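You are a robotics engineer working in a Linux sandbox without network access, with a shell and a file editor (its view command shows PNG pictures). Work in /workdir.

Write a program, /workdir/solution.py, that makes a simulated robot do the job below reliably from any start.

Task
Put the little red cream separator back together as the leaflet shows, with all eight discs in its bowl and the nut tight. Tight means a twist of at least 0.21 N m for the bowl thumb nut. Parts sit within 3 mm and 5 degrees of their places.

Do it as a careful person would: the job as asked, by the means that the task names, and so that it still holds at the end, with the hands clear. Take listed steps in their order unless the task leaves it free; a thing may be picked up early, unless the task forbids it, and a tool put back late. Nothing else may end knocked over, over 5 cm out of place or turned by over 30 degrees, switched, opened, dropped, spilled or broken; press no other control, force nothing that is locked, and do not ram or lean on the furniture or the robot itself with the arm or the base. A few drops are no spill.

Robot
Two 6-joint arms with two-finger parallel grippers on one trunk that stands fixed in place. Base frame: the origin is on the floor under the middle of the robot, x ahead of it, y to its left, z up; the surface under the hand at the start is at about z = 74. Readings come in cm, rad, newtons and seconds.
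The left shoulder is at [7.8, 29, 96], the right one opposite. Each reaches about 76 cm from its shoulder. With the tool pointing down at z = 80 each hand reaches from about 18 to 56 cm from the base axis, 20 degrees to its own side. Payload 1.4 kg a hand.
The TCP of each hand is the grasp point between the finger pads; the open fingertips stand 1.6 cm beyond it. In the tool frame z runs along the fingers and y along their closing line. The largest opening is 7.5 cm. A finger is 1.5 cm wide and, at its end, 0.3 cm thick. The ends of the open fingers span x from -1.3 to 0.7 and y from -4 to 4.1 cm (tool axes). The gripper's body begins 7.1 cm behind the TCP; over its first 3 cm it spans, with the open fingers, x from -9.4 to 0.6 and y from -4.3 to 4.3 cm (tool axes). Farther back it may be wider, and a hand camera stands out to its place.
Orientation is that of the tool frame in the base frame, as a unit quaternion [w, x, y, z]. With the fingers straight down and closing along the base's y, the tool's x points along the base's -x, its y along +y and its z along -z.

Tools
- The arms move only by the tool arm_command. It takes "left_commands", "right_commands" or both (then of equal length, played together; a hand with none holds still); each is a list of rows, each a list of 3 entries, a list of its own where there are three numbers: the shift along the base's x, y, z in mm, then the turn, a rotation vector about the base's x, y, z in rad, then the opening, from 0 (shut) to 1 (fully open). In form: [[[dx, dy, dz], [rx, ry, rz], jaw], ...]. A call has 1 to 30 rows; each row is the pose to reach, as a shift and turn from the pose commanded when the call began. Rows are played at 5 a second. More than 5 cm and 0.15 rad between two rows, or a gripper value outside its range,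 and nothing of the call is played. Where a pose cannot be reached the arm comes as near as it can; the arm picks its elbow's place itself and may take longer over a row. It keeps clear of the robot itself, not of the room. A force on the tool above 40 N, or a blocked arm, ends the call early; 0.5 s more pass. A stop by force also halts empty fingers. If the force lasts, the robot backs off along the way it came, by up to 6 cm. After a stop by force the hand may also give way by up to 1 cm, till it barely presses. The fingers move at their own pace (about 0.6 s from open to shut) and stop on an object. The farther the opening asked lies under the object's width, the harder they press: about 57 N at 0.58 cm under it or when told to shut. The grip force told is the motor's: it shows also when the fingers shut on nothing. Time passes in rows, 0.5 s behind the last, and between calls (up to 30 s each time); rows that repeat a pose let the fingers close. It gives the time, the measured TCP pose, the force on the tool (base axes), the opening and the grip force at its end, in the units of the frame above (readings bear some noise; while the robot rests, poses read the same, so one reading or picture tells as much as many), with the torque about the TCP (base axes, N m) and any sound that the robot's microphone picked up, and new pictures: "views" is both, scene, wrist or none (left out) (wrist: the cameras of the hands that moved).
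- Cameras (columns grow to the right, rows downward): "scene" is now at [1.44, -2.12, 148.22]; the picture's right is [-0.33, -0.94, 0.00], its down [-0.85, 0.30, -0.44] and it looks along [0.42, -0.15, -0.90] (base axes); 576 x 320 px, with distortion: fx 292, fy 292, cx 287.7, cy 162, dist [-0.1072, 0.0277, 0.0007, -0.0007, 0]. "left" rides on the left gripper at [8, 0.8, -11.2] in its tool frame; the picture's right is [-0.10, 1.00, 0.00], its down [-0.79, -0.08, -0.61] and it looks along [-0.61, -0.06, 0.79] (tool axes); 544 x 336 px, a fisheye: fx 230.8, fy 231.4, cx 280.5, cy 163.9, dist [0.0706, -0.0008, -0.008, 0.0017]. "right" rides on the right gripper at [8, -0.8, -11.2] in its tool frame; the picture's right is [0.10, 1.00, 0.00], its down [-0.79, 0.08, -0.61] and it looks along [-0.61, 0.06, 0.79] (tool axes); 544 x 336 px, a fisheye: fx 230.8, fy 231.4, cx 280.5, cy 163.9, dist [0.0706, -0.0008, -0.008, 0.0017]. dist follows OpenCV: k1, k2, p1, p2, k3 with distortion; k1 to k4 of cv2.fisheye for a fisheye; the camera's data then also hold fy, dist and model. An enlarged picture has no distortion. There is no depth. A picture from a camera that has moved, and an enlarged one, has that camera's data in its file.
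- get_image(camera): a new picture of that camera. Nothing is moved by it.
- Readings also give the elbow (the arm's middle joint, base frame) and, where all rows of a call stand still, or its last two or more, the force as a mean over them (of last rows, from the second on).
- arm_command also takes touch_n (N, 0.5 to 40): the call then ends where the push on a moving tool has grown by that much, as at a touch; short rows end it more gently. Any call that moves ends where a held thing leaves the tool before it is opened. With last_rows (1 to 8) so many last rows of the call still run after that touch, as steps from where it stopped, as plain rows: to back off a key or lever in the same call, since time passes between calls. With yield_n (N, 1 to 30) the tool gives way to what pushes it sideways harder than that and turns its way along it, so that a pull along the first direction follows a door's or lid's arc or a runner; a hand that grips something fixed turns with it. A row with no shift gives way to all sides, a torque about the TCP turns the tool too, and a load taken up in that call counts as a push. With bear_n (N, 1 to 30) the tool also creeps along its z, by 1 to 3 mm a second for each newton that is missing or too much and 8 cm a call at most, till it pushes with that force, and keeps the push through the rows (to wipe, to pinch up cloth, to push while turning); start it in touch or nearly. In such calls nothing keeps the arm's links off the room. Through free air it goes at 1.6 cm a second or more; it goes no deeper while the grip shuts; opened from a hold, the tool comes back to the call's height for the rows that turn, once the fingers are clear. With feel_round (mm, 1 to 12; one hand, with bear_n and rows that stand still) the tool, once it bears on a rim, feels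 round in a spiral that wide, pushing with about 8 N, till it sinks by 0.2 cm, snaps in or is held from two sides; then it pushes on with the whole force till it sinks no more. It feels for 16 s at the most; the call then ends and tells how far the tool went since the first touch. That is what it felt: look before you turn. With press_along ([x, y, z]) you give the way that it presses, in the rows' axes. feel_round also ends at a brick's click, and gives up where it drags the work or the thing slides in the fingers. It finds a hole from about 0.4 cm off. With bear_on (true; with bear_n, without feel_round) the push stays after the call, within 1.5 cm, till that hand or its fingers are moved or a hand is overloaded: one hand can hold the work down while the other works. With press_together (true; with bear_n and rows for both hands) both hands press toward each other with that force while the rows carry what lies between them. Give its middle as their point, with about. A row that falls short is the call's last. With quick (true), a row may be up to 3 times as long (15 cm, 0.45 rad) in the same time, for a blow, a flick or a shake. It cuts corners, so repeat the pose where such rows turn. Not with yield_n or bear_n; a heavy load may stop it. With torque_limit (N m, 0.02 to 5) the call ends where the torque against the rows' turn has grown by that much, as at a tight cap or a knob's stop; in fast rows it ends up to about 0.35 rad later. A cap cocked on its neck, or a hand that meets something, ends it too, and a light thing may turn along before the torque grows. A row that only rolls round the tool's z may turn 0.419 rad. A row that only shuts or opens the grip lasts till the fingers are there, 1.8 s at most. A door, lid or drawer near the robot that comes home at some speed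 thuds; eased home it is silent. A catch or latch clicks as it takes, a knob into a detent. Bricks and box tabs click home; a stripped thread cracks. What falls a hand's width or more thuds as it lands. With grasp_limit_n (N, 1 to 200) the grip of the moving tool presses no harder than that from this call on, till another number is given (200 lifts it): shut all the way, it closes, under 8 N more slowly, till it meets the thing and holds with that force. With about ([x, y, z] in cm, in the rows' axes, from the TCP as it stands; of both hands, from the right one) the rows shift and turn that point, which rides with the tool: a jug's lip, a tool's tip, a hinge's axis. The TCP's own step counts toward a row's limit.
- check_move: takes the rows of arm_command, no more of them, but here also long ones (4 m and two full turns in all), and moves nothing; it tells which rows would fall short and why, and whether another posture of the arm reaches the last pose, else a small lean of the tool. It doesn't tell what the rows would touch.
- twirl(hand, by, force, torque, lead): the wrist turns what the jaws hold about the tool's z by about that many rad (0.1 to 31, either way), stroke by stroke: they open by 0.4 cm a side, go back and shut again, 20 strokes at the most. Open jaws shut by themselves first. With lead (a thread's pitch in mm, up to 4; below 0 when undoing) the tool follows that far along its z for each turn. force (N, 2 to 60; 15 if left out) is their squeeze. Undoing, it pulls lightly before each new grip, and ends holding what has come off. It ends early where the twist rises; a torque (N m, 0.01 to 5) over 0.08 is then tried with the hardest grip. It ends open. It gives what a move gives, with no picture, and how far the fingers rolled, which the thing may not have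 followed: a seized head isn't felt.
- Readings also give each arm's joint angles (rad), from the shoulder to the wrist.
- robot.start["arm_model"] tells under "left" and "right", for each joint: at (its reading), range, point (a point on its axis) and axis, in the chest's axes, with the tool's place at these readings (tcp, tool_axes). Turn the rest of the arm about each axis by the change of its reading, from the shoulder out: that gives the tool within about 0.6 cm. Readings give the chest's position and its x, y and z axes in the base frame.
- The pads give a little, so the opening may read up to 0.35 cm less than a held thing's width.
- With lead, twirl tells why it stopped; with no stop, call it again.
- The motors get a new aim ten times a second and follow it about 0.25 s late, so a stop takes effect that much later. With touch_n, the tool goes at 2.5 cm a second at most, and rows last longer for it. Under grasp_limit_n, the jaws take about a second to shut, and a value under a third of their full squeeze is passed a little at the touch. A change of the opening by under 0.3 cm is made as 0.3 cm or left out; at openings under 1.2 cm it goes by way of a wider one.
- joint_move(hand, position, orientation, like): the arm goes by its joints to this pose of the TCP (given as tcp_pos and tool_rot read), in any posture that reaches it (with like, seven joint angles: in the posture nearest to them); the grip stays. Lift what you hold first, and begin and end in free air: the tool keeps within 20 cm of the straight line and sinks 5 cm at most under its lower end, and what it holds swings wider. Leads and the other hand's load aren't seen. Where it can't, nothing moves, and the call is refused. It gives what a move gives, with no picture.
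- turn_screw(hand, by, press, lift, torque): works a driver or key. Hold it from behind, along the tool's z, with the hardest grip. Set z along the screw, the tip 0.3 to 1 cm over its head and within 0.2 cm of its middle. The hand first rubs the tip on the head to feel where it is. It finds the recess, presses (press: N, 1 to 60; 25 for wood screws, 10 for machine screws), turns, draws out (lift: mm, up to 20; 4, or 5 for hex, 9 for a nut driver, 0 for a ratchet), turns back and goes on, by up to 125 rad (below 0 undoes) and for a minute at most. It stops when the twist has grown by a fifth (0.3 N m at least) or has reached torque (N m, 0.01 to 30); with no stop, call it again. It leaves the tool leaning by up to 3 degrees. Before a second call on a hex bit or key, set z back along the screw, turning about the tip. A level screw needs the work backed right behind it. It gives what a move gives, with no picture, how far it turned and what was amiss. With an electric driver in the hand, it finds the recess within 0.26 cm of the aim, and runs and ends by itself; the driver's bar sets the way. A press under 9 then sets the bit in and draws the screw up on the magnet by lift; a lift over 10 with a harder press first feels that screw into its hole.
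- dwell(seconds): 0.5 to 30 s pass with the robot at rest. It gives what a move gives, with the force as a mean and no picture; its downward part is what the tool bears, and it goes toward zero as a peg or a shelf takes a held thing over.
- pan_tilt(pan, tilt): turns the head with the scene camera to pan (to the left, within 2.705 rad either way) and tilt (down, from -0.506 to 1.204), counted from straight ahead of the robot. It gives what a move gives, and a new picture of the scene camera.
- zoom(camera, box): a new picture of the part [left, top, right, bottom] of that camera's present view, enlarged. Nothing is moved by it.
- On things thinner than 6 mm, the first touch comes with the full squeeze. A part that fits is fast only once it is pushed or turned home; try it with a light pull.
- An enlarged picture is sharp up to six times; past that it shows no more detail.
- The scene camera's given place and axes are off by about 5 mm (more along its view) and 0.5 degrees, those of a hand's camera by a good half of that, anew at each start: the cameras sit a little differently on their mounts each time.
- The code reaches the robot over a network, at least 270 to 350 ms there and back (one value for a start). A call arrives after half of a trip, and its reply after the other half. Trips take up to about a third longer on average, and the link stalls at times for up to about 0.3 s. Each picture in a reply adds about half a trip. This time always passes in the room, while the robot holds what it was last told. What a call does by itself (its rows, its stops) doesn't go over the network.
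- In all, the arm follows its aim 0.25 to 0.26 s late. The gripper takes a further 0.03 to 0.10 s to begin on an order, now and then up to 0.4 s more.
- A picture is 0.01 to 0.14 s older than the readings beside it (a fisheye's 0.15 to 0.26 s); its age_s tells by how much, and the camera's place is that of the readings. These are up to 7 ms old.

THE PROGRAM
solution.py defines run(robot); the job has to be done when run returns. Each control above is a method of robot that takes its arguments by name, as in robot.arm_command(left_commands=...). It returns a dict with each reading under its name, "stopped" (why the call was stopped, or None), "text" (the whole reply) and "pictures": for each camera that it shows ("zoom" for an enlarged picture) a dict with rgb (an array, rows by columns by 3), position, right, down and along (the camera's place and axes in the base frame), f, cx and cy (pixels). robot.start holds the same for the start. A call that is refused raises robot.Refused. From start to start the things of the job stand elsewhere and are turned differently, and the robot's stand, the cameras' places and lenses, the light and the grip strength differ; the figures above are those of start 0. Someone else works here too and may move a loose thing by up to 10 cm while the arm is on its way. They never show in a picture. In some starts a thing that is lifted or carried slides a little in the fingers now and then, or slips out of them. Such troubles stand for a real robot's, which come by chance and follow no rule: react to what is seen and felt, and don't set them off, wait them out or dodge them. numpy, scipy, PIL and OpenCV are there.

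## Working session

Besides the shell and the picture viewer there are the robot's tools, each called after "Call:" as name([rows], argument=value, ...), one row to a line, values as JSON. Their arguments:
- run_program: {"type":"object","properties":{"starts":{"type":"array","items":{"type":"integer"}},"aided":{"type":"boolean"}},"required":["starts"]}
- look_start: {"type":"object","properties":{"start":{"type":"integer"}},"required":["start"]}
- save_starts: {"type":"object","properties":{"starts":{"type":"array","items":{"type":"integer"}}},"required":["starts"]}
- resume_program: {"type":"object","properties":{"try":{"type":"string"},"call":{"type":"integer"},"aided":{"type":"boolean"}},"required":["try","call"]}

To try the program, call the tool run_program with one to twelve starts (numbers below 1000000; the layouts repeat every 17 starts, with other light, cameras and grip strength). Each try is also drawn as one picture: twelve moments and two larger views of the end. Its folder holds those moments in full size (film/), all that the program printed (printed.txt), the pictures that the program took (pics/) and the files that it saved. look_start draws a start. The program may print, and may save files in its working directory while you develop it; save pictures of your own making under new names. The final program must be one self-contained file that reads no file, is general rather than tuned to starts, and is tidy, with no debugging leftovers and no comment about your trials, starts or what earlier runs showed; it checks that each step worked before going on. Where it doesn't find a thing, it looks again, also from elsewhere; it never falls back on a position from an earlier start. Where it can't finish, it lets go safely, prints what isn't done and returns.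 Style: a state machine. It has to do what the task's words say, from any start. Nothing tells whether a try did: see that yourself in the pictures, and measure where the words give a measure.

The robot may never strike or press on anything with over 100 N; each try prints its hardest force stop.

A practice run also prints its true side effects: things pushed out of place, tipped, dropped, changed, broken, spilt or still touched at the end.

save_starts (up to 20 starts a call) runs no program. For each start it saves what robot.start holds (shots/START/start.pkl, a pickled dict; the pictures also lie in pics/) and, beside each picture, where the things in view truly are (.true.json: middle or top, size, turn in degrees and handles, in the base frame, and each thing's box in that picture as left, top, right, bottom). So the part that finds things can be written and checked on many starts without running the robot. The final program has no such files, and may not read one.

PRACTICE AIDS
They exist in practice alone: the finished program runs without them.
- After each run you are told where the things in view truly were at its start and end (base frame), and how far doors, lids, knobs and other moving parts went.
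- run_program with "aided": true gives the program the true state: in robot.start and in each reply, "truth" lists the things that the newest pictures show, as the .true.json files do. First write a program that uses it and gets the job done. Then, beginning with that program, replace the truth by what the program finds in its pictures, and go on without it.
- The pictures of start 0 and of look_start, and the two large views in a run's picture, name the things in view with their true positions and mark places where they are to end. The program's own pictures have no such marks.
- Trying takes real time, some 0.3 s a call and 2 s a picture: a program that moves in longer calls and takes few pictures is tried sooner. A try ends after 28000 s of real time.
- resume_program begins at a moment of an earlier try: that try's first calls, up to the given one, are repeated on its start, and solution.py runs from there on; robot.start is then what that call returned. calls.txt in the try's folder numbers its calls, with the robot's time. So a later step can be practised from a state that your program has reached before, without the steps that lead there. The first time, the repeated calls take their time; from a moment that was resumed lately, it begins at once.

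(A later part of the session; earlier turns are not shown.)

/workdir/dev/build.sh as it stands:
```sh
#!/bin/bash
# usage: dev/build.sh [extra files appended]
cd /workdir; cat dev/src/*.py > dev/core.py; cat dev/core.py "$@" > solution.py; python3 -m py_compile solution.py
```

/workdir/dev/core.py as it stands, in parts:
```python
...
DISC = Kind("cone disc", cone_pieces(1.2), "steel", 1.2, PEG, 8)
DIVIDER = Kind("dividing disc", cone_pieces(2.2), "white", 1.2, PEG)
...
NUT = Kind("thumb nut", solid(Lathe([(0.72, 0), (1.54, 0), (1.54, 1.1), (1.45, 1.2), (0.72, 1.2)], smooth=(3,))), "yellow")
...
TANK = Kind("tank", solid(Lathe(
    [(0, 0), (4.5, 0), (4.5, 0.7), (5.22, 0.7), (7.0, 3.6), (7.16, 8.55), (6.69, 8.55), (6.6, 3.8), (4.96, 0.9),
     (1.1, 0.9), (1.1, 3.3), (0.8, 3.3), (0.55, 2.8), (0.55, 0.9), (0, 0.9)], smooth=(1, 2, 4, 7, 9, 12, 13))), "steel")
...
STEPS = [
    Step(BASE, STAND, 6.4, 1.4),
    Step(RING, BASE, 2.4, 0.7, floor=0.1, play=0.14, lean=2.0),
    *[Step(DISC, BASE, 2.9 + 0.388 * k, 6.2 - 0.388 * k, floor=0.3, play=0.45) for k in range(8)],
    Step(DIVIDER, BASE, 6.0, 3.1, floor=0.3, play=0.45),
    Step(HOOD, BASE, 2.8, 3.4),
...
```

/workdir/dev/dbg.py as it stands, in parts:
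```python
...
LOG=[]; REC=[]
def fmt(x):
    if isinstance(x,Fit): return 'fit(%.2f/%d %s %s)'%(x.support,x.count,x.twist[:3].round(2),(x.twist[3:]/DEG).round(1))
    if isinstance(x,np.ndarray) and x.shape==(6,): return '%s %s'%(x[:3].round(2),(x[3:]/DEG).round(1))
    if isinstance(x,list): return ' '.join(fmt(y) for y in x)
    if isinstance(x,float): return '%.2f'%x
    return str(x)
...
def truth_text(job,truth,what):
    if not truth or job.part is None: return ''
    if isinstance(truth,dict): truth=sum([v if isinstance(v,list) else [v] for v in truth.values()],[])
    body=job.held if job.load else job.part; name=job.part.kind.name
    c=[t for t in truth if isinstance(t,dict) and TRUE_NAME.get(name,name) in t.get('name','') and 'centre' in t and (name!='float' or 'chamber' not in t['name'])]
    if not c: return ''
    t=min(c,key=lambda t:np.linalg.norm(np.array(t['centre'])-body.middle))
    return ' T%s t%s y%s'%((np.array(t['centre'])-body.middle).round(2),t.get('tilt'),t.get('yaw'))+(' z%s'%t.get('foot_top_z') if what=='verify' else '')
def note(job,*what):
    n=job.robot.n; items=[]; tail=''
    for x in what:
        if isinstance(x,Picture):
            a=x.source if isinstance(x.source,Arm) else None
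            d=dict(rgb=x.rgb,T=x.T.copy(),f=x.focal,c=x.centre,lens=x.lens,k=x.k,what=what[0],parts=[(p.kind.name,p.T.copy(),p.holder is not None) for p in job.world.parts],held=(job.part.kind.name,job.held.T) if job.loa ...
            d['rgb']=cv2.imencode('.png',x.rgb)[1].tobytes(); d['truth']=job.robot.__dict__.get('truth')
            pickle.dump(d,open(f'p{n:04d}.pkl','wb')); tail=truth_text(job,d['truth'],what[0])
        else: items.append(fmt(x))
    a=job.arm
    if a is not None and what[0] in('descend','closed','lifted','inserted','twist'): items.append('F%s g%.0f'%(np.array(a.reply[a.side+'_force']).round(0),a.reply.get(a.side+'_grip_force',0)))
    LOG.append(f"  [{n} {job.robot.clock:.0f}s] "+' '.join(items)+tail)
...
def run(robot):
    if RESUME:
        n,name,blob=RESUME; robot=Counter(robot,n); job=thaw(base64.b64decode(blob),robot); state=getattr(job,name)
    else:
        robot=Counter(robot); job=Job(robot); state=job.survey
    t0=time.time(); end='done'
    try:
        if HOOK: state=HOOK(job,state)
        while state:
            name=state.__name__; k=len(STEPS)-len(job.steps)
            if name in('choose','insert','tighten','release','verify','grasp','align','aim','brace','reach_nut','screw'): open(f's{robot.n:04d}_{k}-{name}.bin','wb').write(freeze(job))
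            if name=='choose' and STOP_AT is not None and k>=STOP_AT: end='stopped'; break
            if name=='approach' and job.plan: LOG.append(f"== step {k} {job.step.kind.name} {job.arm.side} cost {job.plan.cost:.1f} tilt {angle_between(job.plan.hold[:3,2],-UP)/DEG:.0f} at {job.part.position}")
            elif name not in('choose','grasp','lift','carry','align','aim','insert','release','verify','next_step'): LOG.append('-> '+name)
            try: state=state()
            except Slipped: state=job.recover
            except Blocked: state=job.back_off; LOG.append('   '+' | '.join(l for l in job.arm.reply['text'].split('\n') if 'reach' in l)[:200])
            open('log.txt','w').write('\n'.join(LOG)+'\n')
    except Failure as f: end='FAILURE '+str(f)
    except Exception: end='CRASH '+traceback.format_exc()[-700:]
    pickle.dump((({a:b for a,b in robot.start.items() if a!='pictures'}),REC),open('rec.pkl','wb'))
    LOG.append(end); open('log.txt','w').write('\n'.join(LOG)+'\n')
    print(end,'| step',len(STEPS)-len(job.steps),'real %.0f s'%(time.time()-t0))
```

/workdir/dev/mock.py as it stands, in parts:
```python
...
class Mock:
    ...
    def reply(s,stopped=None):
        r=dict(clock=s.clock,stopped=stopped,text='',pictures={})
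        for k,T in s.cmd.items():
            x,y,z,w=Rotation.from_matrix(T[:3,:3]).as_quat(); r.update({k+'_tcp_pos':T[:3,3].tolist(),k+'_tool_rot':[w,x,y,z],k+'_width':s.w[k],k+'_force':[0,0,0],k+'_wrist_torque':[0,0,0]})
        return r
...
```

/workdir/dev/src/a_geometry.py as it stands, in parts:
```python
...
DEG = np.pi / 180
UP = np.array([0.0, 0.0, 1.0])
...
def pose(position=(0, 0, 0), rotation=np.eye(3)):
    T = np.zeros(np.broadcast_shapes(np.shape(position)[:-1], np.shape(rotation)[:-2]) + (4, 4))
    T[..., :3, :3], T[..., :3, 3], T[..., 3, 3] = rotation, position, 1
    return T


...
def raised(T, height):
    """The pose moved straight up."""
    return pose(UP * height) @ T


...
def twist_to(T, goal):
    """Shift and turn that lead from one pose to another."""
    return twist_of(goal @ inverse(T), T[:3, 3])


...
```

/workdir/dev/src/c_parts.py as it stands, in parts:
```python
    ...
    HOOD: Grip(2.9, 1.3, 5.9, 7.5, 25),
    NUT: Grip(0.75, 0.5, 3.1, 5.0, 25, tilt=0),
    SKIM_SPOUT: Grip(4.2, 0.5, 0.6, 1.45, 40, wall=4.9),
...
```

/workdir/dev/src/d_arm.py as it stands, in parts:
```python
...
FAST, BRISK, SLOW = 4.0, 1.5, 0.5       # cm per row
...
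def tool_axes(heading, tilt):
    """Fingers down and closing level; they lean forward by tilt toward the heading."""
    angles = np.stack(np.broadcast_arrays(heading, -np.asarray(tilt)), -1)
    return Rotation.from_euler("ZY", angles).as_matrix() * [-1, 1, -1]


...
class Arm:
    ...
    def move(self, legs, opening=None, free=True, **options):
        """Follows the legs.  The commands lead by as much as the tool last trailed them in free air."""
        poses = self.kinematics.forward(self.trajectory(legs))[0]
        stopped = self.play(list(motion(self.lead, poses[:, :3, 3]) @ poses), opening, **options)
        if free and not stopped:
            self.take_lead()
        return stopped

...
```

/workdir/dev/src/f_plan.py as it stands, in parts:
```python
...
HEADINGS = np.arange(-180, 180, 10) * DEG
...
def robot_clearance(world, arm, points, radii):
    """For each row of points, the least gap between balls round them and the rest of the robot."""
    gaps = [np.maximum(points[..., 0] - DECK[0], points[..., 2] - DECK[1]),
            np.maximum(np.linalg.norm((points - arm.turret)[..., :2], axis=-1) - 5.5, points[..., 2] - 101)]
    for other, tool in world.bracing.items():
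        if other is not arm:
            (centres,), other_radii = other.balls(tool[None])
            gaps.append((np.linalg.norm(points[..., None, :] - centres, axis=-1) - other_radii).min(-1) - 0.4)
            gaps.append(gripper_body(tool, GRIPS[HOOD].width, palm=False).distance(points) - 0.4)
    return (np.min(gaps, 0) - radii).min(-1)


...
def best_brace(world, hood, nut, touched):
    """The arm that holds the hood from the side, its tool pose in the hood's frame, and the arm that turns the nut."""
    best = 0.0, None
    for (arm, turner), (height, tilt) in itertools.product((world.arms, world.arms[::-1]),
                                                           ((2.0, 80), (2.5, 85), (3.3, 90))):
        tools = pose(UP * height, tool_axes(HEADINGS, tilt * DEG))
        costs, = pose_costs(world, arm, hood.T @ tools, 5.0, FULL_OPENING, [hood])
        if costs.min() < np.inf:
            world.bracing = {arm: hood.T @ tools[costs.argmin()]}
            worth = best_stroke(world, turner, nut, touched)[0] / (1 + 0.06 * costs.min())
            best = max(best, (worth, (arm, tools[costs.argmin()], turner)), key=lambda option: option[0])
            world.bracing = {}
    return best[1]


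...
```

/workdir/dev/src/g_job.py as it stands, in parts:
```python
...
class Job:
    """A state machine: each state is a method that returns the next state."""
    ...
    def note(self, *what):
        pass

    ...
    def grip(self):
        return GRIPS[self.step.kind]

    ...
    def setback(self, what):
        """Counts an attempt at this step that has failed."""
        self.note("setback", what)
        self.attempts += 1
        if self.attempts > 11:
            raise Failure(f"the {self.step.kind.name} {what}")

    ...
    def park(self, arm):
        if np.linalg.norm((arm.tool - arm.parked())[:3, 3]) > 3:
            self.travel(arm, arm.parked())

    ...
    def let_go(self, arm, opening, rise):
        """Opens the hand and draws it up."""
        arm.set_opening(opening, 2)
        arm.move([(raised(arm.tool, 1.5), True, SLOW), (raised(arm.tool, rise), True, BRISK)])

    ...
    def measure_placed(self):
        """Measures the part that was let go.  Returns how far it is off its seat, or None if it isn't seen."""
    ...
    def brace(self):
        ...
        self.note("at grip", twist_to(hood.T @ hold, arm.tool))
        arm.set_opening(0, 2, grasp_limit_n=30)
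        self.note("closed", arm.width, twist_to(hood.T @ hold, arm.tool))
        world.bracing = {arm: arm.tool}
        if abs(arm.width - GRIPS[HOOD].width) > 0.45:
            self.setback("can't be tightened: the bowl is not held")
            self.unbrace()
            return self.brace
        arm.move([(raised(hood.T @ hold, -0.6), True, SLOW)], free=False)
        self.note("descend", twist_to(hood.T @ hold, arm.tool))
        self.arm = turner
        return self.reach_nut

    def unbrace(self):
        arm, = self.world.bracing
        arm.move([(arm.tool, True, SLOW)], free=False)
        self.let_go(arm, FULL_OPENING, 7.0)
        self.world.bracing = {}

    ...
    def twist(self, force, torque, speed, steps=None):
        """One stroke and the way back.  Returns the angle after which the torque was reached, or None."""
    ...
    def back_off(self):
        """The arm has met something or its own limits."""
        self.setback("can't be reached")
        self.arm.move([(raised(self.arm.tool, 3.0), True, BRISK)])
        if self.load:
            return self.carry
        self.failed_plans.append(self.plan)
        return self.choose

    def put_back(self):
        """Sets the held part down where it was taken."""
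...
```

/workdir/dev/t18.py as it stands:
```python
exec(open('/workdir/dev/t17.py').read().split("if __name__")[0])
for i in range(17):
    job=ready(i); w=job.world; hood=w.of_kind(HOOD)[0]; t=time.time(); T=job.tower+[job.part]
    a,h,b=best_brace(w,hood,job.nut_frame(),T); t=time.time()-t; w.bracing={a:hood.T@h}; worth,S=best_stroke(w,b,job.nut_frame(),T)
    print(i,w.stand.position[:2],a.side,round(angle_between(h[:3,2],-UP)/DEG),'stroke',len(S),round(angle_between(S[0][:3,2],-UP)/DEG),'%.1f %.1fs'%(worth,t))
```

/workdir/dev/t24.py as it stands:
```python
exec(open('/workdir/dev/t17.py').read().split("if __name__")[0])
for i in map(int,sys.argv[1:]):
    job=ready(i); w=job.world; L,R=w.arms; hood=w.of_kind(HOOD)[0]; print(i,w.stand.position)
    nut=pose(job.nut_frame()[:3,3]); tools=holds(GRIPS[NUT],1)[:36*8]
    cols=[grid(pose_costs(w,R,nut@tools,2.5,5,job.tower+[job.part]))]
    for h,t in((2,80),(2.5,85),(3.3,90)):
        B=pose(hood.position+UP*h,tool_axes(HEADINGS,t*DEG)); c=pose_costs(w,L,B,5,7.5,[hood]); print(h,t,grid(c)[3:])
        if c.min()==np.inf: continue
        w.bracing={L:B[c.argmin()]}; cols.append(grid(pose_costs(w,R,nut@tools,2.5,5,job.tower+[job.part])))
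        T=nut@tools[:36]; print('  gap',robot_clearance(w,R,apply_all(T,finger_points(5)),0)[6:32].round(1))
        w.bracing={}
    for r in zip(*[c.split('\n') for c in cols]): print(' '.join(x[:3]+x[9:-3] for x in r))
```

```bash
cd /workdir/dev; python3 - <<'E'
s=open('src/f_plan.py').read()
s=s.replace("((2.0, 80), (2.5, 85), (3.3, 90))):\n        tools = pose(UP * height, tool_axes(HEADINGS, tilt * DEG))","((1.6, 80), (1.9, 85), (2.6, 88))):\n        tools = pose(UP * height, tool_axes(HEADINGS, tilt * DEG)) @ pose((0, 0, -0.85))")
open('src/f_plan.py','w').write(s)
s=open('t24.py').read().replace("((2,80),(2.5,85),(3.3,90))","((1.6,80),(1.9,85),(2.6,88))").replace("tool_axes(HEADINGS,t*DEG));","tool_axes(HEADINGS,t*DEG))@pose((0,0,-.85));"); open('t24.py','w').write(s)
E
./build.sh; OMP_NUM_THREADS=1 python3 t24.py 0 1;  OMP_NUM_THREADS=1 python3 t18.py
```

```text
0 [ 41.  -10.   74.9]
1.6 80 ......743215.30012346...............
  gap [-0.4  0.1 -0.2  0.3  0.1 -0.  -0.   0.   0.4  0.  -0.  -0.   0.1  0.3 -0.2  0.1 -0.4 -0.5 -0.9 -1.  -0.9 -1.8 -1.5 -1.6 -1.8 -1.6]
1.9 85 ......95321...0012348...............
  gap [ 0.   0.2  0.2  0.5  0.2  0.2  0.1  0.3  0.7  0.3  0.1  0.2  0.2  0.5  0.2  0.2  0.   0.  -0.5 -0.8 -0.4 -1.2 -0.8 -1.4 -1.  -1. ]
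2.6 88 .......5321...133345................
  gap [-0.   0.2  0.1  0.4  0.2  0.1  0.1  0.1  0.5  0.1  0.1  0.1  0.2  0.4  0.1  0.2 -0.   0.  -0.4 -0.7 -0.5 -0.9 -0.7 -1.3 -0.8 -0.7]
 0 ...421111111111111111111112  0 ...9....4....6.............  0 ...7...535...4.6...........  0 ...7....4....4.6...........
 5 ....22111000000000000011122  5 ........3....3.............  5 .......424...34............  5 ........3....3.............
10 ....32110000000000000001123 10 ........................... 10 .......413...3343.......... 10 .......625...3444.........7
15 ....43211000000000000011234 15 ........................... 15 ....8....3..44343344.....75 15 .......5.4...4343344...5.65
20 .....421100000000000001124. 20 ........................... 20 ............4.2.44445..565. 20 .............4332334...6.6.
25 .....531110000000000011135. 25 .........................8. 25 .............4.....55..566. 25 .............4...4.5.....7.
30 ......3211000000000001123.. 30 ........................... 30 ....................5..67.. 30 ...........................
35 ......4211100000000011124.. 35 ........................... 35 ......................678.. 35 ......................6....
1 [49.7 -0.8 74.9]
1.6 80 ........5326.400001235..............
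  gap [-0.4  0.1 -0.2  0.3  0.1 -0.  -0.   0.   0.4  0.  -0.  -0.   0.1  0.3 -0.2  0.1 -0.4 -0.5 -0.9 -1.  -0.9 -1.8 -1.5 -1.6 -1.8 -1.6]
1.9 85 ........642...00012247..............
  gap [ 0.   0.2  0.2  0.5  0.2  0.2  0.1  0.3  0.7  0.3  0.1  0.2  0.2  0.5  0.2  0.2  0.   0.  -0.5 -0.8 -0.4 -1.2 -0.8 -1.4 -1.  -1. ]
2.6 88 ........743...11112347..............
  gap [-0.4  0.  -0.   0.2  0.1  0.4  0.2  0.1  0.1  0.1  0.5  0.1  0.1  0.1  0.2  0.4  0.1  0.2 -0.   0.  -0.4 -0.7 -0.5 -0.9 -0.7 -1.3]
 0 ...........................  0 ...........................  0 ...........................  0 ...........................
 5 ...........................  5 ...........................  5 ...........................  5 ...........................
10 ........................... 10 ........................... 10 ........................... 10 ...........................
15 ........................... 15 ........................... 15 ........................... 15 ...........................
20 ........................... 20 ........................... 20 ........................... 20 ...........................
25 ...........310000001....... 25 ........................... 25 .............4.....6....... 25 ...............4...5.......
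30 ..........200000000004..... 30 ........................... 30 ....................5...... 30 ...........................
35 ..........100000000001..... 35 ........................... 35 ........................... 35 ...........................
0 [ 41. -10.] left 85 stroke 8 15 4.5 1.0sTraceback (most recent call last):
  File "/workdir/dev/t18.py", line 4, in <module>
    a,h,b=best_brace(w,hood,job.nut_frame(),T); t=time.time()-t; w.bracing={a:hood.T@h}; worth,S=best_stroke(w,b,job.nut_frame(),T)
    ^^^^^
TypeError: cannot unpack non-iterable NoneType object
```

```bash
cd /workdir/dev; sed -i 's/((1.6, 80), (1.9, 85), (2.6, 88))/((1.2, 80), (1.5, 85), (2.4, 88))/; s/palm=False).distance(points) - 0.4)/palm=False).distance(points))/' src/f_plan.py; sed -i 's/NUT: Grip(0.75, 0.5, 3.1, 5.0, 25, tilt=0)/NUT: Grip(0.75, 0.5, 3.0, 4.3, 25, tilt=0)/' src/c_parts.py; sed -i 's/((1.6,80),(1.9,85),(2.6,88))/((1.2,80),(1.5,85),(2.4,88))/; s/2.5,5,job/2.5,4.3,job/g; s/finger_points(5)/finger_points(4.3)/' t24.py
./build.sh; OMP_NUM_THREADS=1 python3 t24.py 0 1;  OMP_NUM_THREADS=1 python3 t18.py
```

```text
0 [ 41.  -10.   74.9]
1.2 80 ......75321...0112347...............
  gap [ 0.5  0.7  0.7  1.   0.8  0.7  0.7  0.7  1.   0.7  0.7  0.7  0.8  1.   0.7  0.7  0.5  0.4 -0.2 -0.5 -0.7 -1.4 -1.1 -1.4 -1.4 -1.4]
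1.5 85 ......96432...1123459...............
  gap [ 1.   0.7  1.1  1.1  0.8  0.9  0.8  1.   1.3  1.   0.8  0.9  0.8  1.1  1.1  0.7  1.   0.6  0.5  0.1 -0.  -0.7 -0.5 -1.  -0.6 -0.7]
2.4 88 .......6422...235545................
  gap [ 0.8  0.7  0.8  1.1  0.8  0.8  0.8  0.7  1.   0.7  0.8  0.8  0.8  1.1  0.8  0.7  0.8  0.4  0.4  0.1 -0.1 -0.6 -0.5 -1.  -0.5 -0.7]
 0 ...421111111111111111111112  0 ...533331233323456.........  0 ...5322111222123234........  0 ...5323323222123245........
 5 ....22111000000000000011122  5 ....33321121102323.........  5 ....322111111001011.4......  5 ....5222121310010224.......
10 ....32110000000000000001123 10 ....443..321124114......... 10 ....33310011200000024244474 10 ....43321111200101013.4..54
15 ....43211000000000000011234 15 ....85....223.32.4355....77 15 ....433..211000000011323334 15 ....54344111300100011122334
20 .....421100000000000001124. 20 ..................22234355. 20 .....5....1101010001111124. 20 .....5....2110000011122234.
25 .....531110000000000011135. 25 ..................22222245. 25 .....7.....241231111112235. 25 .....6....3121220111122245.
30 ......3211000000000001123.. 30 ..................2223234.. 30 .............3..311111224.. 30 .............3.4212212234..
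35 ......4211100000000011124.. 35 ..................3223235.. 35 .................21212224.. 35 ................422213235..
1 [49.7 -0.8 74.9]
1.2 80 ........643...00012346..............
  gap [ 0.5  0.7  0.7  1.   0.8  0.7  0.7  0.7  1.   0.7  0.7  0.7  0.8  1.   0.7  0.7  0.5  0.4 -0.2 -0.5 -0.7 -1.4 -1.1 -1.4 -1.4 -1.4]
1.5 85 ........854...22223458..............
  gap [ 1.   0.7  1.1  1.1  0.8  0.9  0.8  1.   1.3  1.   0.8  0.9  0.8  1.1  1.1  0.7  1.   0.6  0.5  0.1 -0.  -0.7 -0.5 -1.  -0.6 -0.7]
2.4 88 ........843...22222348..............
  gap [ 0.4  0.4  0.8  0.7  0.8  1.1  0.8  0.8  0.8  0.7  1.   0.7  0.8  0.8  0.8  1.1  0.8  0.7  0.8  0.4  0.4  0.1 -0.1 -0.6 -0.5 -1. ]
 0 ...........................  0 ...........................  0 ...........................  0 ...........................
 5 ...........................  5 ...........................  5 ...........................  5 ...........................
10 ........................... 10 ........................... 10 ........................... 10 ...........................
15 ........................... 15 ........................... 15 ........................... 15 ...........................
20 ........................... 20 ........................... 20 ........................... 20 ...........................
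25 ...........310000001....... 25 ..................23....... 25 ...........551231112....... 25 ............31212212.......
30 ..........200000000004..... 30 ..................2225..... 30 .............3..311114..... 30 ...............2.42225.....
35 ..........100000000001..... 35 ..................3223..... 35 .................21112..... 35 ..................4323.....
0 [ 41. -10.] left 85 stroke 19 10 15.0 1.1s
1 [49.7 -0.8] left 85 stroke 9 25 5.6 1.0s
2 [ 44.9 -10.5] left 85 stroke 19 10 14.5 1.1s
3 [ 40.  -17.5] left 88 stroke 19 15 14.8 1.0s
4 [ 46. -10.] left 88 stroke 18 15 13.5 1.1s
5 [ 44.8 -10.3] left 85 stroke 19 10 14.5 1.2s
6 [ 46. -20.] left 88 stroke 19 10 14.7 1.0s
7 [ 46. -20.] left 88 stroke 19 10 14.8 1.1s
8 [ 40.3 -14.7] left 85 stroke 19 10 15.2 1.2s
9 [ 41. -20.] left 88 stroke 19 10 14.9 1.1s
10 [ 41. -15.] left 85 stroke 19 10 15.2 1.1s
11 [50.1 -0.6] left 88 stroke 8 25 5.0 1.1s
12 [ 41. -10.] left 85 stroke 19 10 15.0 1.4s
13 [45.4 -5.1] left 88 stroke 16 15 11.9 1.0s
14 [ 51. -15.] left 88 stroke 14 15 10.5 1.1s
15 [ 45.9 -21.4] left 88 stroke 19 10 14.9 1.3s
16 [51. -5.] left 88 stroke 11 25 7.4 0.9s
```

```bash
cd /workdir/dev; python3 - <<'E'
def sub(f,a,b,n=1):
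    s=open(f).read(); assert s.count(a)>=1,(f,a); open(f,'w').write(s.replace(a,b,n))
sub('src/g_job.py','''        arm.move([(raised(hood.T @ hold, -0.6), True, SLOW)], free=False)''','''        arm.move([(raised(hood.T @ hold, -1.0), True, SLOW)], free=False)''')
sub('src/g_job.py','''        self.setback("can't be reached")
        self.arm.move([(raised(self.arm.tool, 3.0), True, BRISK)])
''','''        self.setback("can't be reached")
        if self.world.bracing:
            self.let_go(self.arm, self.grip.opening, 4.0)
            self.park(self.arm)
            self.unbrace()
            return self.brace
        self.arm.move([(raised(self.arm.tool, 3.0), True, BRISK)])
''')
sub('dbg.py','''    body=job.held if job.load''','''    if job.part.kind is NUT and not job.load: return ' '+' '.join('%s%s t%s y%s'%(t['name'][5:],np.array(t['centre']),t.get('tilt'),t.get('yaw')) for t in truth if isinstance(t,dict) and t.get('name') in('bowl base','bowl hood'))
    body=job.held if job.load''')
sub('dbg.py','''            except Blocked: state=job.back_off; LOG.append('   '+''','''            except Blocked: state=job.back_off; LOG.append('   BLOCKED lead '+fmt(twist_to(job.arm.read,job.arm.commanded))+''')
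sub('dbg.py','''items.append('F%s g%.0f'%(np.array(a.reply[a.side+'_force']).round(0),a.reply.get(a.side+'_grip_force',0)))''','''items.append('F%s g%.0f'%(np.array(a.reply[a.side+'_force']).round(0),a.reply.get(a.side+'_grip_force',0))+(' L'+fmt(a.lead) if what[0]=='lifted' and job.part.kind is TANK else ''))''')
E
cat > x7.py <<'E'
def where(job):
    t=job.robot.start['truth']
    if isinstance(t,dict): t=sum([v if isinstance(v,list) else [v] for v in t.values()],[])
    return tuple(round(x) for x in [x for x in t if 'stand' in x['name']][0]['centre'][:2])
def HOOK(job,state):
    at=where(job)
    if at in((46,-10),(51,-15),(51,-5),(46,-20)): job.steps=STEPS[13:]
    else: job.steps=[s for s in STEPS[:13] if s.kind not in(DISC,DIVIDER)]
    def screw(self):
        stops=0
        for count in range(22):
            stopped=self.twist(15,.15,FAST) is not None; miss=self.measure_placed(); stops=stops+1 if stopped else 0
            if stops>1 or stopped and miss is not None and miss[2]<-.7: break
            if count==7 and miss is not None and miss[2]>-.12: return None
        return self.tighten
    def tighten(self):
        for force,torque in ((35,.3),(35,.3))+((50,.45),(60,.7),(60,1.1))*(at==(41,-10)):
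            self.note('try',torque); self.twist(force,torque,1.0,8); self.measure_placed()
        self.arm.move([(raised(self.arm.tool,4.0),True,BRISK)]); self.park(self.arm); self.unbrace()
        return self.next_step
    Job.screw=screw; Job.tighten=tighten
    return state
E
./build.sh dev/dbg.py dev/x7.py; OMP_NUM_THREADS=1 timeout 500 python3 mock.py 0 11 14 6
```

```text
0 ok clock 876 calls 382 pics 87 cpu 52 [199 413s] brace left 85.00 [207 429s] stroke right 19 10.00
11 ok clock 1042 calls 482 pics 96 cpu 59 MARGIN -0.02 MARGIN -0.02 MARGIN -0.02 [200 416s] brace left 88.00 [208 433s] stroke right 8 25.00 MARGIN -0.02 MARGIN -0.02 MARGIN -0.02 MARGIN -0.02 MARGIN -0.02 MARGIN -0.02
14 ok clock 938 calls 418 pics 90 cpu 57 MARGIN -0.02 [201 421s] brace left 88.00 [208 435s] stroke right 13 15.00 MARGIN -0.01 MARGIN -0.02
6 ok clock 861 calls 381 pics 87 cpu 59 [196 394s] brace left 88.00 [205 415s] stroke right 19 10.00
```

Call:
run_program(starts=[0,11,3,9,4,14,16,6], aided=true)

```text
start 0: the program ran to its end; ended at 603 s after 210 calls; force stops 0; side effects: skimmer hood is still touched; picture: runs/024_start0/film.png
truly, at the start (base frame, cm): separator stand middle [41.0, -10.0, 79.4], turned -90.0 degrees; bowl base middle [49.5, 3.0, 80.0], turned -90.0 degrees; bowl ring middle [50.0, 11.5, 76.1], turned -90.0 degrees; cone disc middle [27.0, 3.5, 76.7], turned -90.0 degrees; cone disc middle [27.0, 11.5, 76.7], turned -90.0 degrees; cone disc middle [27.0, 19.5, 76.7], turned -90.0 degrees; cone disc middle [27.0, 27.5, 76.7], turned -90.0 degrees; cone disc middle [34.5, 3.5, 76.7], turned -90.0 degrees; cone disc middle [34.5, 11.5, 76.7], turned -90.0 degrees; cone disc middle [34.5, 19.5, 76.7], turned -90.0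 degrees; cone disc middle [34.5, 27.5, 76.7], turned -90.0 degrees; dividing disc middle [42.2, 11.5, 77.2], turned -90.0 degrees; bowl hood middle [48.5, 29.8, 77.9], turned -52.0 degrees; skim milk spout middle [28.5, -28.0, 77.5], turned -90.0 degrees; cream spout middle [40.5, -28.0, 77.0], turned -90.0 degrees; float chamber middle [25.1, -46.7, 77.0], turned -132.0 degrees
truly, at the end (base frame, cm): separator stand middle [41.0, -10.0, 79.4], turned -90.0 degrees; bowl base middle [41.0, -9.9, 86.2], turned -133.0 degrees; bowl ring middle [41.0, -10.0, 83.9], turned -65.0 degrees; cone disc middle [27.0, 3.5, 76.7], turned -90.0 degrees; cone disc middle [27.0, 11.5, 76.7], turned -90.0 degrees; cone disc middle [27.0, 19.5, 76.7], turned -90.0 degrees; cone disc middle [34.5, 3.5, 76.7], turned -90.0 degrees; cone disc middle [34.5, 11.5, 76.7], turned -90.0 degrees; cone disc middle [34.5, 19.5, 76.7], turned -90.0 degrees; cone disc middle [34.5, 27.5, 76.7], turned -90.0 degrees; dividing disc middle [42.2, 11.5, 77.2], turned -90.0 degrees; bowl hood middle [41.0, -10.0, 87.1], turned -100.0 degrees; skim milk spout middle [28.5, -28.0, 77.5], turned -90.0 degrees; cream spout middle [40.5, -28.0, 77.0], turned -90.0 degrees; float chamber middle [25.1, -46.7, 77.0], turned -132.0 degrees; float middle [53.0, -10.6, 76.1], turned 95.0 degrees
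FAILURE not found: thumb nut | step 18 real 4022 s

start 11: the program ran to its end; ended at 587 s after 265 calls; force stops 0; side effects: none; picture: runs/024_start11/film.png
truly, at the start (base frame, cm): separator stand middle [50.1, -0.6, 79.4], turned -90.0 degrees; bowl base middle [58.5, 12.4, 80.0], turned -90.0 degrees; bowl ring middle [59.0, 20.9, 76.1], turned -90.0 degrees; cone disc middle [36.0, 12.8, 76.7], turned -90.0 degrees; cone disc middle [36.0, 20.8, 76.7], turned -90.0 degrees; cone disc middle [35.9, 28.8, 76.7], turned -90.0 degrees; cone disc middle [35.9, 36.8, 76.7], turned -90.0 degrees; cone disc middle [43.5, 12.9, 76.7], turned -90.0 degrees; cone disc middle [43.5, 20.9, 76.7], turned -90.0 degrees; cone disc middle [43.4, 28.9, 76.7], turned -90.0 degrees; cone disc middle [43.4, 36.9, 76.7], turned -90.0 degrees; dividing disc middle [51.2, 20.9, 77.2], turned -90.0 degrees; bowl hood middle [63.1, 34.1, 77.9], turned 81.0 degrees; skim milk spout middle [37.7, -18.7, 77.5], turned -90.0 degrees; cream spout middle [49.7, -18.7, 77.0], turned -90.0 degrees; float chamber middle [34.2, -41.1, 77.0], turned 168.0 degrees
truly, at the end (base frame, cm): separator stand middle [50.2, -0.6, 79.4], turned -90.0 degrees; bowl base middle [50.3, -0.6, 86.2], turned -121.0 degrees; bowl ring middle [50.3, -0.5, 83.9], turned -60.0 degrees; cone disc middle [36.1, 12.8, 76.7], turned -90.0 degrees; cone disc middle [36.0, 20.8, 76.7], turned -90.0 degrees; cone disc middle [36.0, 28.8, 76.7], turned -90.0 degrees; cone disc middle [35.9, 36.8, 76.7], turned -90.0 degrees; cone disc middle [43.6, 12.9, 76.7], turned -90.0 degrees; cone disc middle [43.5, 20.9, 76.7], turned -90.0 degrees; cone disc middle [43.5, 28.9,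 76.7], turned -90.0 degrees; cone disc middle [43.4, 36.9, 76.7], turned -90.0 degrees; dividing disc middle [51.2, 20.9, 77.2], turned -90.0 degrees; bowl hood middle [50.3, -0.5, 87.1], turned 40.0 degrees; skim milk spout middle [37.8, -18.7, 77.5], turned -90.0 degrees; cream spout middle [49.8, -18.6, 77.0], turned -90.0 degrees; float chamber middle [34.3, -41.1, 77.0], turned 168.0 degrees
done | step 19 real 4335 s

start 3: the program ran to its end; ended at 161 s after 63 calls; force stops 0; side effects: none; picture: runs/024_start3/film.png
truly, at the start (base frame, cm): separator stand middle [40.0, -17.5, 79.4], turned -89.0 degrees; bowl base middle [48.3, -4.4, 80.0], turned -89.0 degrees; bowl ring middle [48.7, 4.1, 76.1], turned -89.0 degrees; cone disc middle [25.8, -4.2, 76.7], turned -89.0 degrees; cone disc middle [25.7, 3.8, 76.7], turned -89.0 degrees; cone disc middle [25.6, 11.8, 76.7], turned -89.0 degrees; cone disc middle [25.5, 19.8, 76.7], turned -89.0 degrees; cone disc middle [33.3, -4.1, 76.7], turned -89.0 degrees; cone disc middle [33.2, 3.9, 76.7], turned -89.0 degrees; cone disc middle [33.1, 11.9, 76.7], turned -89.0 degrees; cone disc middle [33.0, 19.9, 76.7], turned -89.0 degrees; dividing disc middle [40.9, 4.0, 77.2], turned -89.0 degrees; bowl hood middle [54.4, 20.7, 77.8], turned -180.0 degrees; skim milk spout middle [27.7, -35.7, 77.5], turned -89.0 degrees; cream spout middle [39.7, -35.5, 77.0], turned -89.0 degrees; float chamber middle [27.5, -56.8, 77.0], turned -104.0 degrees
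truly, at the end (base frame, cm): separator stand middle [40.0, -17.5, 79.4], turned -89.0 degrees; bowl base middle [40.0, -17.5, 86.2], turned -97.0 degrees; bowl ring middle [40.2, -17.0, 84.1], turned -162.0 degrees; cone disc middle [25.8, -4.2, 76.7], turned -89.0 degrees; cone disc middle [25.7, 3.8, 76.7], turned -89.0 degrees; cone disc middle [25.6, 11.8, 76.7], turned -89.0 degrees; cone disc middle [25.5, 19.8, 76.7], turned -89.0 degrees; cone disc middle [33.3, -4.1, 76.7], turned -89.0 degrees; cone disc middle [33.2, 3.9, 76.7], turned -89.0 degrees; cone disc middle [33.1, 11.9, 76.7], turned -89.0 degrees; cone disc middle [33.0, 19.9, 76.7], turned -89.0 degrees; dividing disc middle [40.9, 4.0, 77.2], turned -89.0 degrees; bowl hood middle [54.4, 20.7, 77.8], turned -180.0 degrees; skim milk spout middle [27.7, -35.7, 77.5], turned -89.0 degrees; cream spout middle [39.7, -35.5, 77.0], turned -89.0 degrees; float chamber middle [27.5, -56.8, 77.0], turned -104.0 degrees
FAILURE not found: bowl ring | step 16 real 652 s

start 9: the program ran to its end; ended at 554 s after 188 calls; force stops 0; side effects: skimmer hood is still touched; picture: runs/024_start9/film.png
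truly, at the start (base frame, cm): separator stand middle [41.0, -20.0, 79.4], turned -90.0 degrees; bowl base middle [49.5, -7.0, 80.0], turned -90.0 degrees; bowl ring middle [50.0, 1.5, 76.1], turned -90.0 degrees; cone disc middle [27.0, -6.5, 76.7], turned -90.0 degrees; cone disc middle [27.0, 1.5, 76.7], turned -90.0 degrees; cone disc middle [27.0, 9.5, 76.7], turned -90.0 degrees; cone disc middle [27.0, 17.5, 76.7], turned -90.0 degrees; cone disc middle [34.5, -6.5, 76.7], turned -90.0 degrees; cone disc middle [34.5, 1.5, 76.7], turned -90.0 degrees; cone disc middle [34.5, 9.5, 76.7], turned -90.0 degrees; cone disc middle [34.5, 17.5, 76.7], turned -90.0 degrees; dividing disc middle [42.2, 1.5, 77.2], turned -90.0 degrees; bowl hood middle [49.8, 15.4, 77.9], turned 11.0 degrees; skim milk spout middle [28.5, -38.0, 77.5], turned -90.0 degrees; cream spout middle [40.5, -38.0, 77.0], turned -90.0 degrees; float chamber middle [28.1, -66.4, 76.8], turned -1.0 degrees
truly, at the end (base frame, cm): separator stand middle [41.1, -20.0, 79.4], turned -90.0 degrees; bowl base middle [40.9, -20.1, 86.2], turned -116.0 degrees; bowl ring middle [40.9, -20.1, 83.9], turned -170.0 degrees; cone disc middle [27.0, -6.5, 76.7], turned -90.0 degrees; cone disc middle [27.0, 1.5, 76.7], turned -90.0 degrees; cone disc middle [27.0, 9.5, 76.7], turned -90.0 degrees; cone disc middle [27.0, 17.5, 76.7], turned -90.0 degrees; cone disc middle [34.5, -6.5, 76.7], turned -90.0 degrees; cone disc middle [34.5, 1.5, 76.7], turned -90.0 degrees; cone disc middle [34.5, 9.5, 76.7], turned -90.0 degrees; cone disc middle [34.5, 17.5, 76.7], turned -90.0 degrees; dividing disc middle [42.2, 1.5, 77.2], turned -90.0 degrees; bowl hood middle [41.0, -20.1, 87.1], turned -20.0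 degrees; skim milk spout middle [28.5, -38.1, 77.5], turned -90.0 degrees; cream spout middle [40.5, -38.1, 77.0], turned -90.0 degrees; float chamber middle [28.1, -66.5, 76.8], turned -2.0 degrees
FAILURE not found: thumb nut | step 18 real 3989 s

start 4: the program ran to its end; ended at 262 s after 110 calls; force stops 0; side effects: none; picture: runs/024_start4/film.png
truly, at the start (base frame, cm): separator stand middle [46.0, -10.0, 79.4], turned -90.0 degrees; bowl base middle [54.5, 3.0, 80.0], turned -90.0 degrees; bowl ring middle [55.0, 11.5, 76.1], turned -90.0 degrees; cone disc middle [32.0, 3.5, 76.7], turned -90.0 degrees; cone disc middle [32.0, 11.5, 76.7], turned -90.0 degrees; cone disc middle [32.0, 19.5, 76.7], turned -90.0 degrees; cone disc middle [32.0, 27.5, 76.7], turned -90.0 degrees; cone disc middle [39.5, 3.5, 76.7], turned -90.0 degrees; cone disc middle [39.5, 11.5, 76.7], turned -90.0 degrees; cone disc middle [39.5, 19.5, 76.7], turned -90.0 degrees; cone disc middle [39.5, 27.5, 76.7], turned -90.0 degrees; dividing disc middle [47.2, 11.5, 77.2], turned -90.0 degrees; bowl hood middle [50.8, 30.3, 77.9], turned -15.0 degrees; skim milk spout middle [33.5, -28.1, 77.5], turned -90.0 degrees; cream spout middle [45.5, -28.1, 77.0], turned -90.0 degrees; float chamber middle [31.8, -47.6, 77.0], turned -5.0 degrees
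truly, at the end (base frame, cm): separator stand middle [46.0, -10.0, 79.4], turned -90.0 degrees; bowl base middle [54.5, 3.0, 80.0], turned -90.0 degrees; bowl ring middle [55.0, 11.5, 76.1], turned -90.0 degrees; cone disc middle [32.0, 3.5, 76.7], turned -90.0 degrees; cone disc middle [32.0, 11.5, 76.7], turned -90.0 degrees; cone disc middle [32.0, 19.5, 76.7], turned -90.0 degrees; cone disc middle [32.0, 27.5, 76.7], turned -90.0 degrees; cone disc middle [39.5, 3.5, 76.7], turned -90.0 degrees; cone disc middle [39.5, 11.5, 76.7], turned -90.0 degrees; cone disc middle [39.5, 19.5, 76.7], turned -90.0 degrees; cone disc middle [39.5, 27.5, 76.7], turned -90.0 degrees; dividing disc middle [47.2, 11.5, 77.2], turned -90.0 degrees; bowl hood middle [50.8, 30.3, 77.9], turned -15.0 degrees; skim milk spout middle [44.5, -7.4, 85.8], turned 121.0 degrees; cream spout middle [44.7, -12.6, 89.8], turned -120.0 degrees; float chamber middle [46.2, -9.9, 93.3], turned 42.0 degrees
done | step 19 real 1092 s

start 14: the program ran to its end; ended at 296 s after 128 calls; force stops 0; side effects: none; picture: runs/024_start14/film.png
truly, at the start (base frame, cm): separator stand middle [51.0, -15.0, 79.4], turned -90.0 degrees; bowl base middle [52.7, -1.4, 79.8], turned 90.0 degrees; bowl ring middle [60.0, 6.5, 76.1], turned -90.0 degrees; cone disc middle [37.0, -1.5, 76.7], turned -90.0 degrees; cone disc middle [37.0, 6.5, 76.7], turned -90.0 degrees; cone disc middle [37.0, 14.5, 76.7], turned -90.0 degrees; cone disc middle [37.0, 22.5, 76.7], turned -90.0 degrees; cone disc middle [44.5, -1.5, 76.7], turned -90.0 degrees; cone disc middle [44.5, 6.5, 76.7], turned -90.0 degrees; cone disc middle [44.5, 14.5, 76.7], turned -90.0 degrees; cone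 disc middle [44.5, 22.5, 76.7], turned -90.0 degrees; dividing disc middle [52.2, 6.5, 77.2], turned -90.0 degrees; bowl hood middle [56.2, 14.6, 77.9], turned 85.0 degrees; skim milk spout middle [38.5, -33.1, 77.5], turned -90.0 degrees; cream spout middle [50.5, -33.1, 77.0], turned -90.0 degrees; float chamber middle [38.4, -57.7, 77.0], turned 91.0 degrees
truly, at the end (base frame, cm): separator stand middle [51.0, -15.0, 79.4], turned -90.0 degrees; bowl base middle [52.7, -1.4, 79.8], turned 90.0 degrees; bowl ring middle [60.0, 6.5, 76.1], turned -90.0 degrees; cone disc middle [37.0, -1.5, 76.7], turned -90.0 degrees; cone disc middle [37.0, 6.5, 76.7], turned -90.0 degrees; cone disc middle [37.0, 14.5, 76.7], turned -90.0 degrees; cone disc middle [37.0, 22.5, 76.7], turned -90.0 degrees; cone disc middle [44.5, -1.5, 76.7], turned -90.0 degrees; cone disc middle [44.5, 6.5, 76.7], turned -90.0 degrees; cone disc middle [44.5, 14.5, 76.7], turned -90.0 degrees; cone disc middle [44.5, 22.5, 76.7], turned -90.0 degrees; dividing disc middle [52.2, 6.5, 77.2], turned -90.0 degrees; bowl hood middle [56.2, 14.6, 77.9], turned 85.0 degrees; skim milk spout middle [49.5, -12.3, 85.8], turned 120.0 degrees; cream spout middle [49.6, -17.5, 89.8], turned -121.0 degrees; float chamber middle [51.2, -14.8, 93.3], turned 151.0 degrees
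done | step 19 real 1365 s

start 16: the program ran to its end; ended at 562 s after 217 calls; force stops 0; side effects: skimmer float is still touched; picture: runs/024_start16/film.png
truly, at the start (base frame, cm): separator stand middle [51.0, -5.0, 79.4], turned -90.0 degrees; bowl base middle [55.2, 7.8, 79.8], turned -126.0 degrees; bowl ring middle [60.0, 16.5, 76.1], turned -90.0 degrees; cone disc middle [37.0, 8.5, 76.7], turned -90.0 degrees; cone disc middle [37.0, 16.5, 76.7], turned -90.0 degrees; cone disc middle [37.0, 24.5, 76.7], turned -90.0 degrees; cone disc middle [37.0, 32.5, 76.7], turned -90.0 degrees; cone disc middle [44.5, 8.5, 76.7], turned -90.0 degrees; cone disc middle [44.5, 16.5, 76.7], turned -90.0 degrees; cone disc middle [44.5, 24.5, 76.7], turned -90.0 degrees; cone disc middle [44.5, 32.5, 76.7], turned -90.0 degrees; dividing disc middle [52.2, 16.5, 77.2], turned -90.0 degrees; bowl hood middle [65.9, 28.6, 77.8], turned -150.0 degrees; skim milk spout middle [38.5, -23.0, 77.5], turned -90.0 degrees; cream spout middle [50.5, -23.0, 77.0], turned -90.0 degrees; float chamber middle [36.2, -42.8, 77.0], turned -25.0 degrees
truly, at the end (base frame, cm): separator stand middle [51.0, -5.0, 79.4], turned -90.0 degrees; bowl base middle [55.2, 7.8, 79.8], turned -126.0 degrees; bowl ring middle [60.0, 16.5, 76.1], turned -90.0 degrees; cone disc middle [37.0, 8.5, 76.7], turned -90.0 degrees; cone disc middle [37.0, 16.5, 76.7], turned -90.0 degrees; cone disc middle [37.0, 24.5, 76.7], turned -90.0 degrees; cone disc middle [37.0, 32.5, 76.7], turned -90.0 degrees; cone disc middle [44.5, 8.5, 76.7], turned -90.0 degrees; cone disc middle [44.5, 16.5, 76.7], turned -90.0 degrees; cone disc middle [44.5, 24.5, 76.7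], turned -90.0 degrees; cone disc middle [44.5, 32.5, 76.7], turned -90.0 degrees; dividing disc middle [52.2, 16.5, 77.2], turned -90.0 degrees; bowl hood middle [65.9, 28.6, 77.8], turned -150.0 degrees; skim milk spout middle [49.4, -2.3, 85.8], turned 120.0 degrees; cream spout middle [49.4, -7.1, 90.0], turned -132.0 degrees; float chamber middle [50.8, -4.9, 93.8], turned 30.0 degrees
FAILURE the float is not held fit for its seat | step 16 real 2118 s

start 6: the program ran to its end; ended at 302 s after 135 calls; force stops 0; side effects: none; picture: runs/024_start6/film.png
truly, at the start (base frame, cm): separator stand middle [46.0, -20.0, 79.4], turned -90.0 degrees; bowl base middle [50.6, -7.4, 79.8], turned 144.0 degrees; bowl ring middle [55.0, 1.5, 76.1], turned -90.0 degrees; cone disc middle [32.0, -6.5, 76.7], turned -90.0 degrees; cone disc middle [32.0, 1.5, 76.7], turned -90.0 degrees; cone disc middle [32.0, 9.5, 76.7], turned -90.0 degrees; cone disc middle [32.0, 17.5, 76.7], turned -90.0 degrees; cone disc middle [39.5, -6.5, 76.7], turned -90.0 degrees; cone disc middle [39.5, 1.5, 76.7], turned -90.0 degrees; cone disc middle [39.5, 9.5, 76.7], turned -90.0 degrees; cone disc middle [39.5, 17.5, 76.7], turned -90.0 degrees; dividing disc middle [47.2, 1.5, 77.2], turned -90.0 degrees; bowl hood middle [49.9, 10.5, 77.9], turned -113.0 degrees; skim milk spout middle [33.5, -38.0, 77.5], turned -90.0 degrees; cream spout middle [45.5, -38.0, 77.0], turned -90.0 degrees; float chamber middle [32.3, -63.4, 77.0], turned -116.0 degrees
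truly, at the end (base frame, cm): separator stand middle [46.0, -20.0, 79.4], turned -90.0 degrees; bowl base middle [50.6, -7.4, 79.8], turned 144.0 degrees; bowl ring middle [55.0, 1.5, 76.1], turned -90.0 degrees; cone disc middle [32.0, -6.5, 76.7], turned -90.0 degrees; cone disc middle [32.0, 1.5, 76.7], turned -90.0 degrees; cone disc middle [32.0, 9.5, 76.7], turned -90.0 degrees; cone disc middle [32.0, 17.5, 76.7], turned -90.0 degrees; cone disc middle [39.5, -6.5, 76.7], turned -90.0 degrees; cone disc middle [39.5, 1.5, 76.7], turned -90.0 degrees; cone disc middle [39.5, 9.5, 76.7], turned -90.0 degrees; cone disc middle [39.5, 17.5, 76.7], turned -90.0 degrees; dividing disc middle [47.2, 1.5, 77.2], turned -90.0 degrees; bowl hood middle [49.9, 10.5, 77.9], turned -113.0 degrees; skim milk spout middle [44.6, -17.4, 85.8], turned 120.0 degrees; cream spout middle [44.6, -22.6, 89.8], turned -120.0 degrees; float chamber middle [46.2, -19.9, 93.3], turned -57.0 degrees
done | step 19 real 1290 s
```

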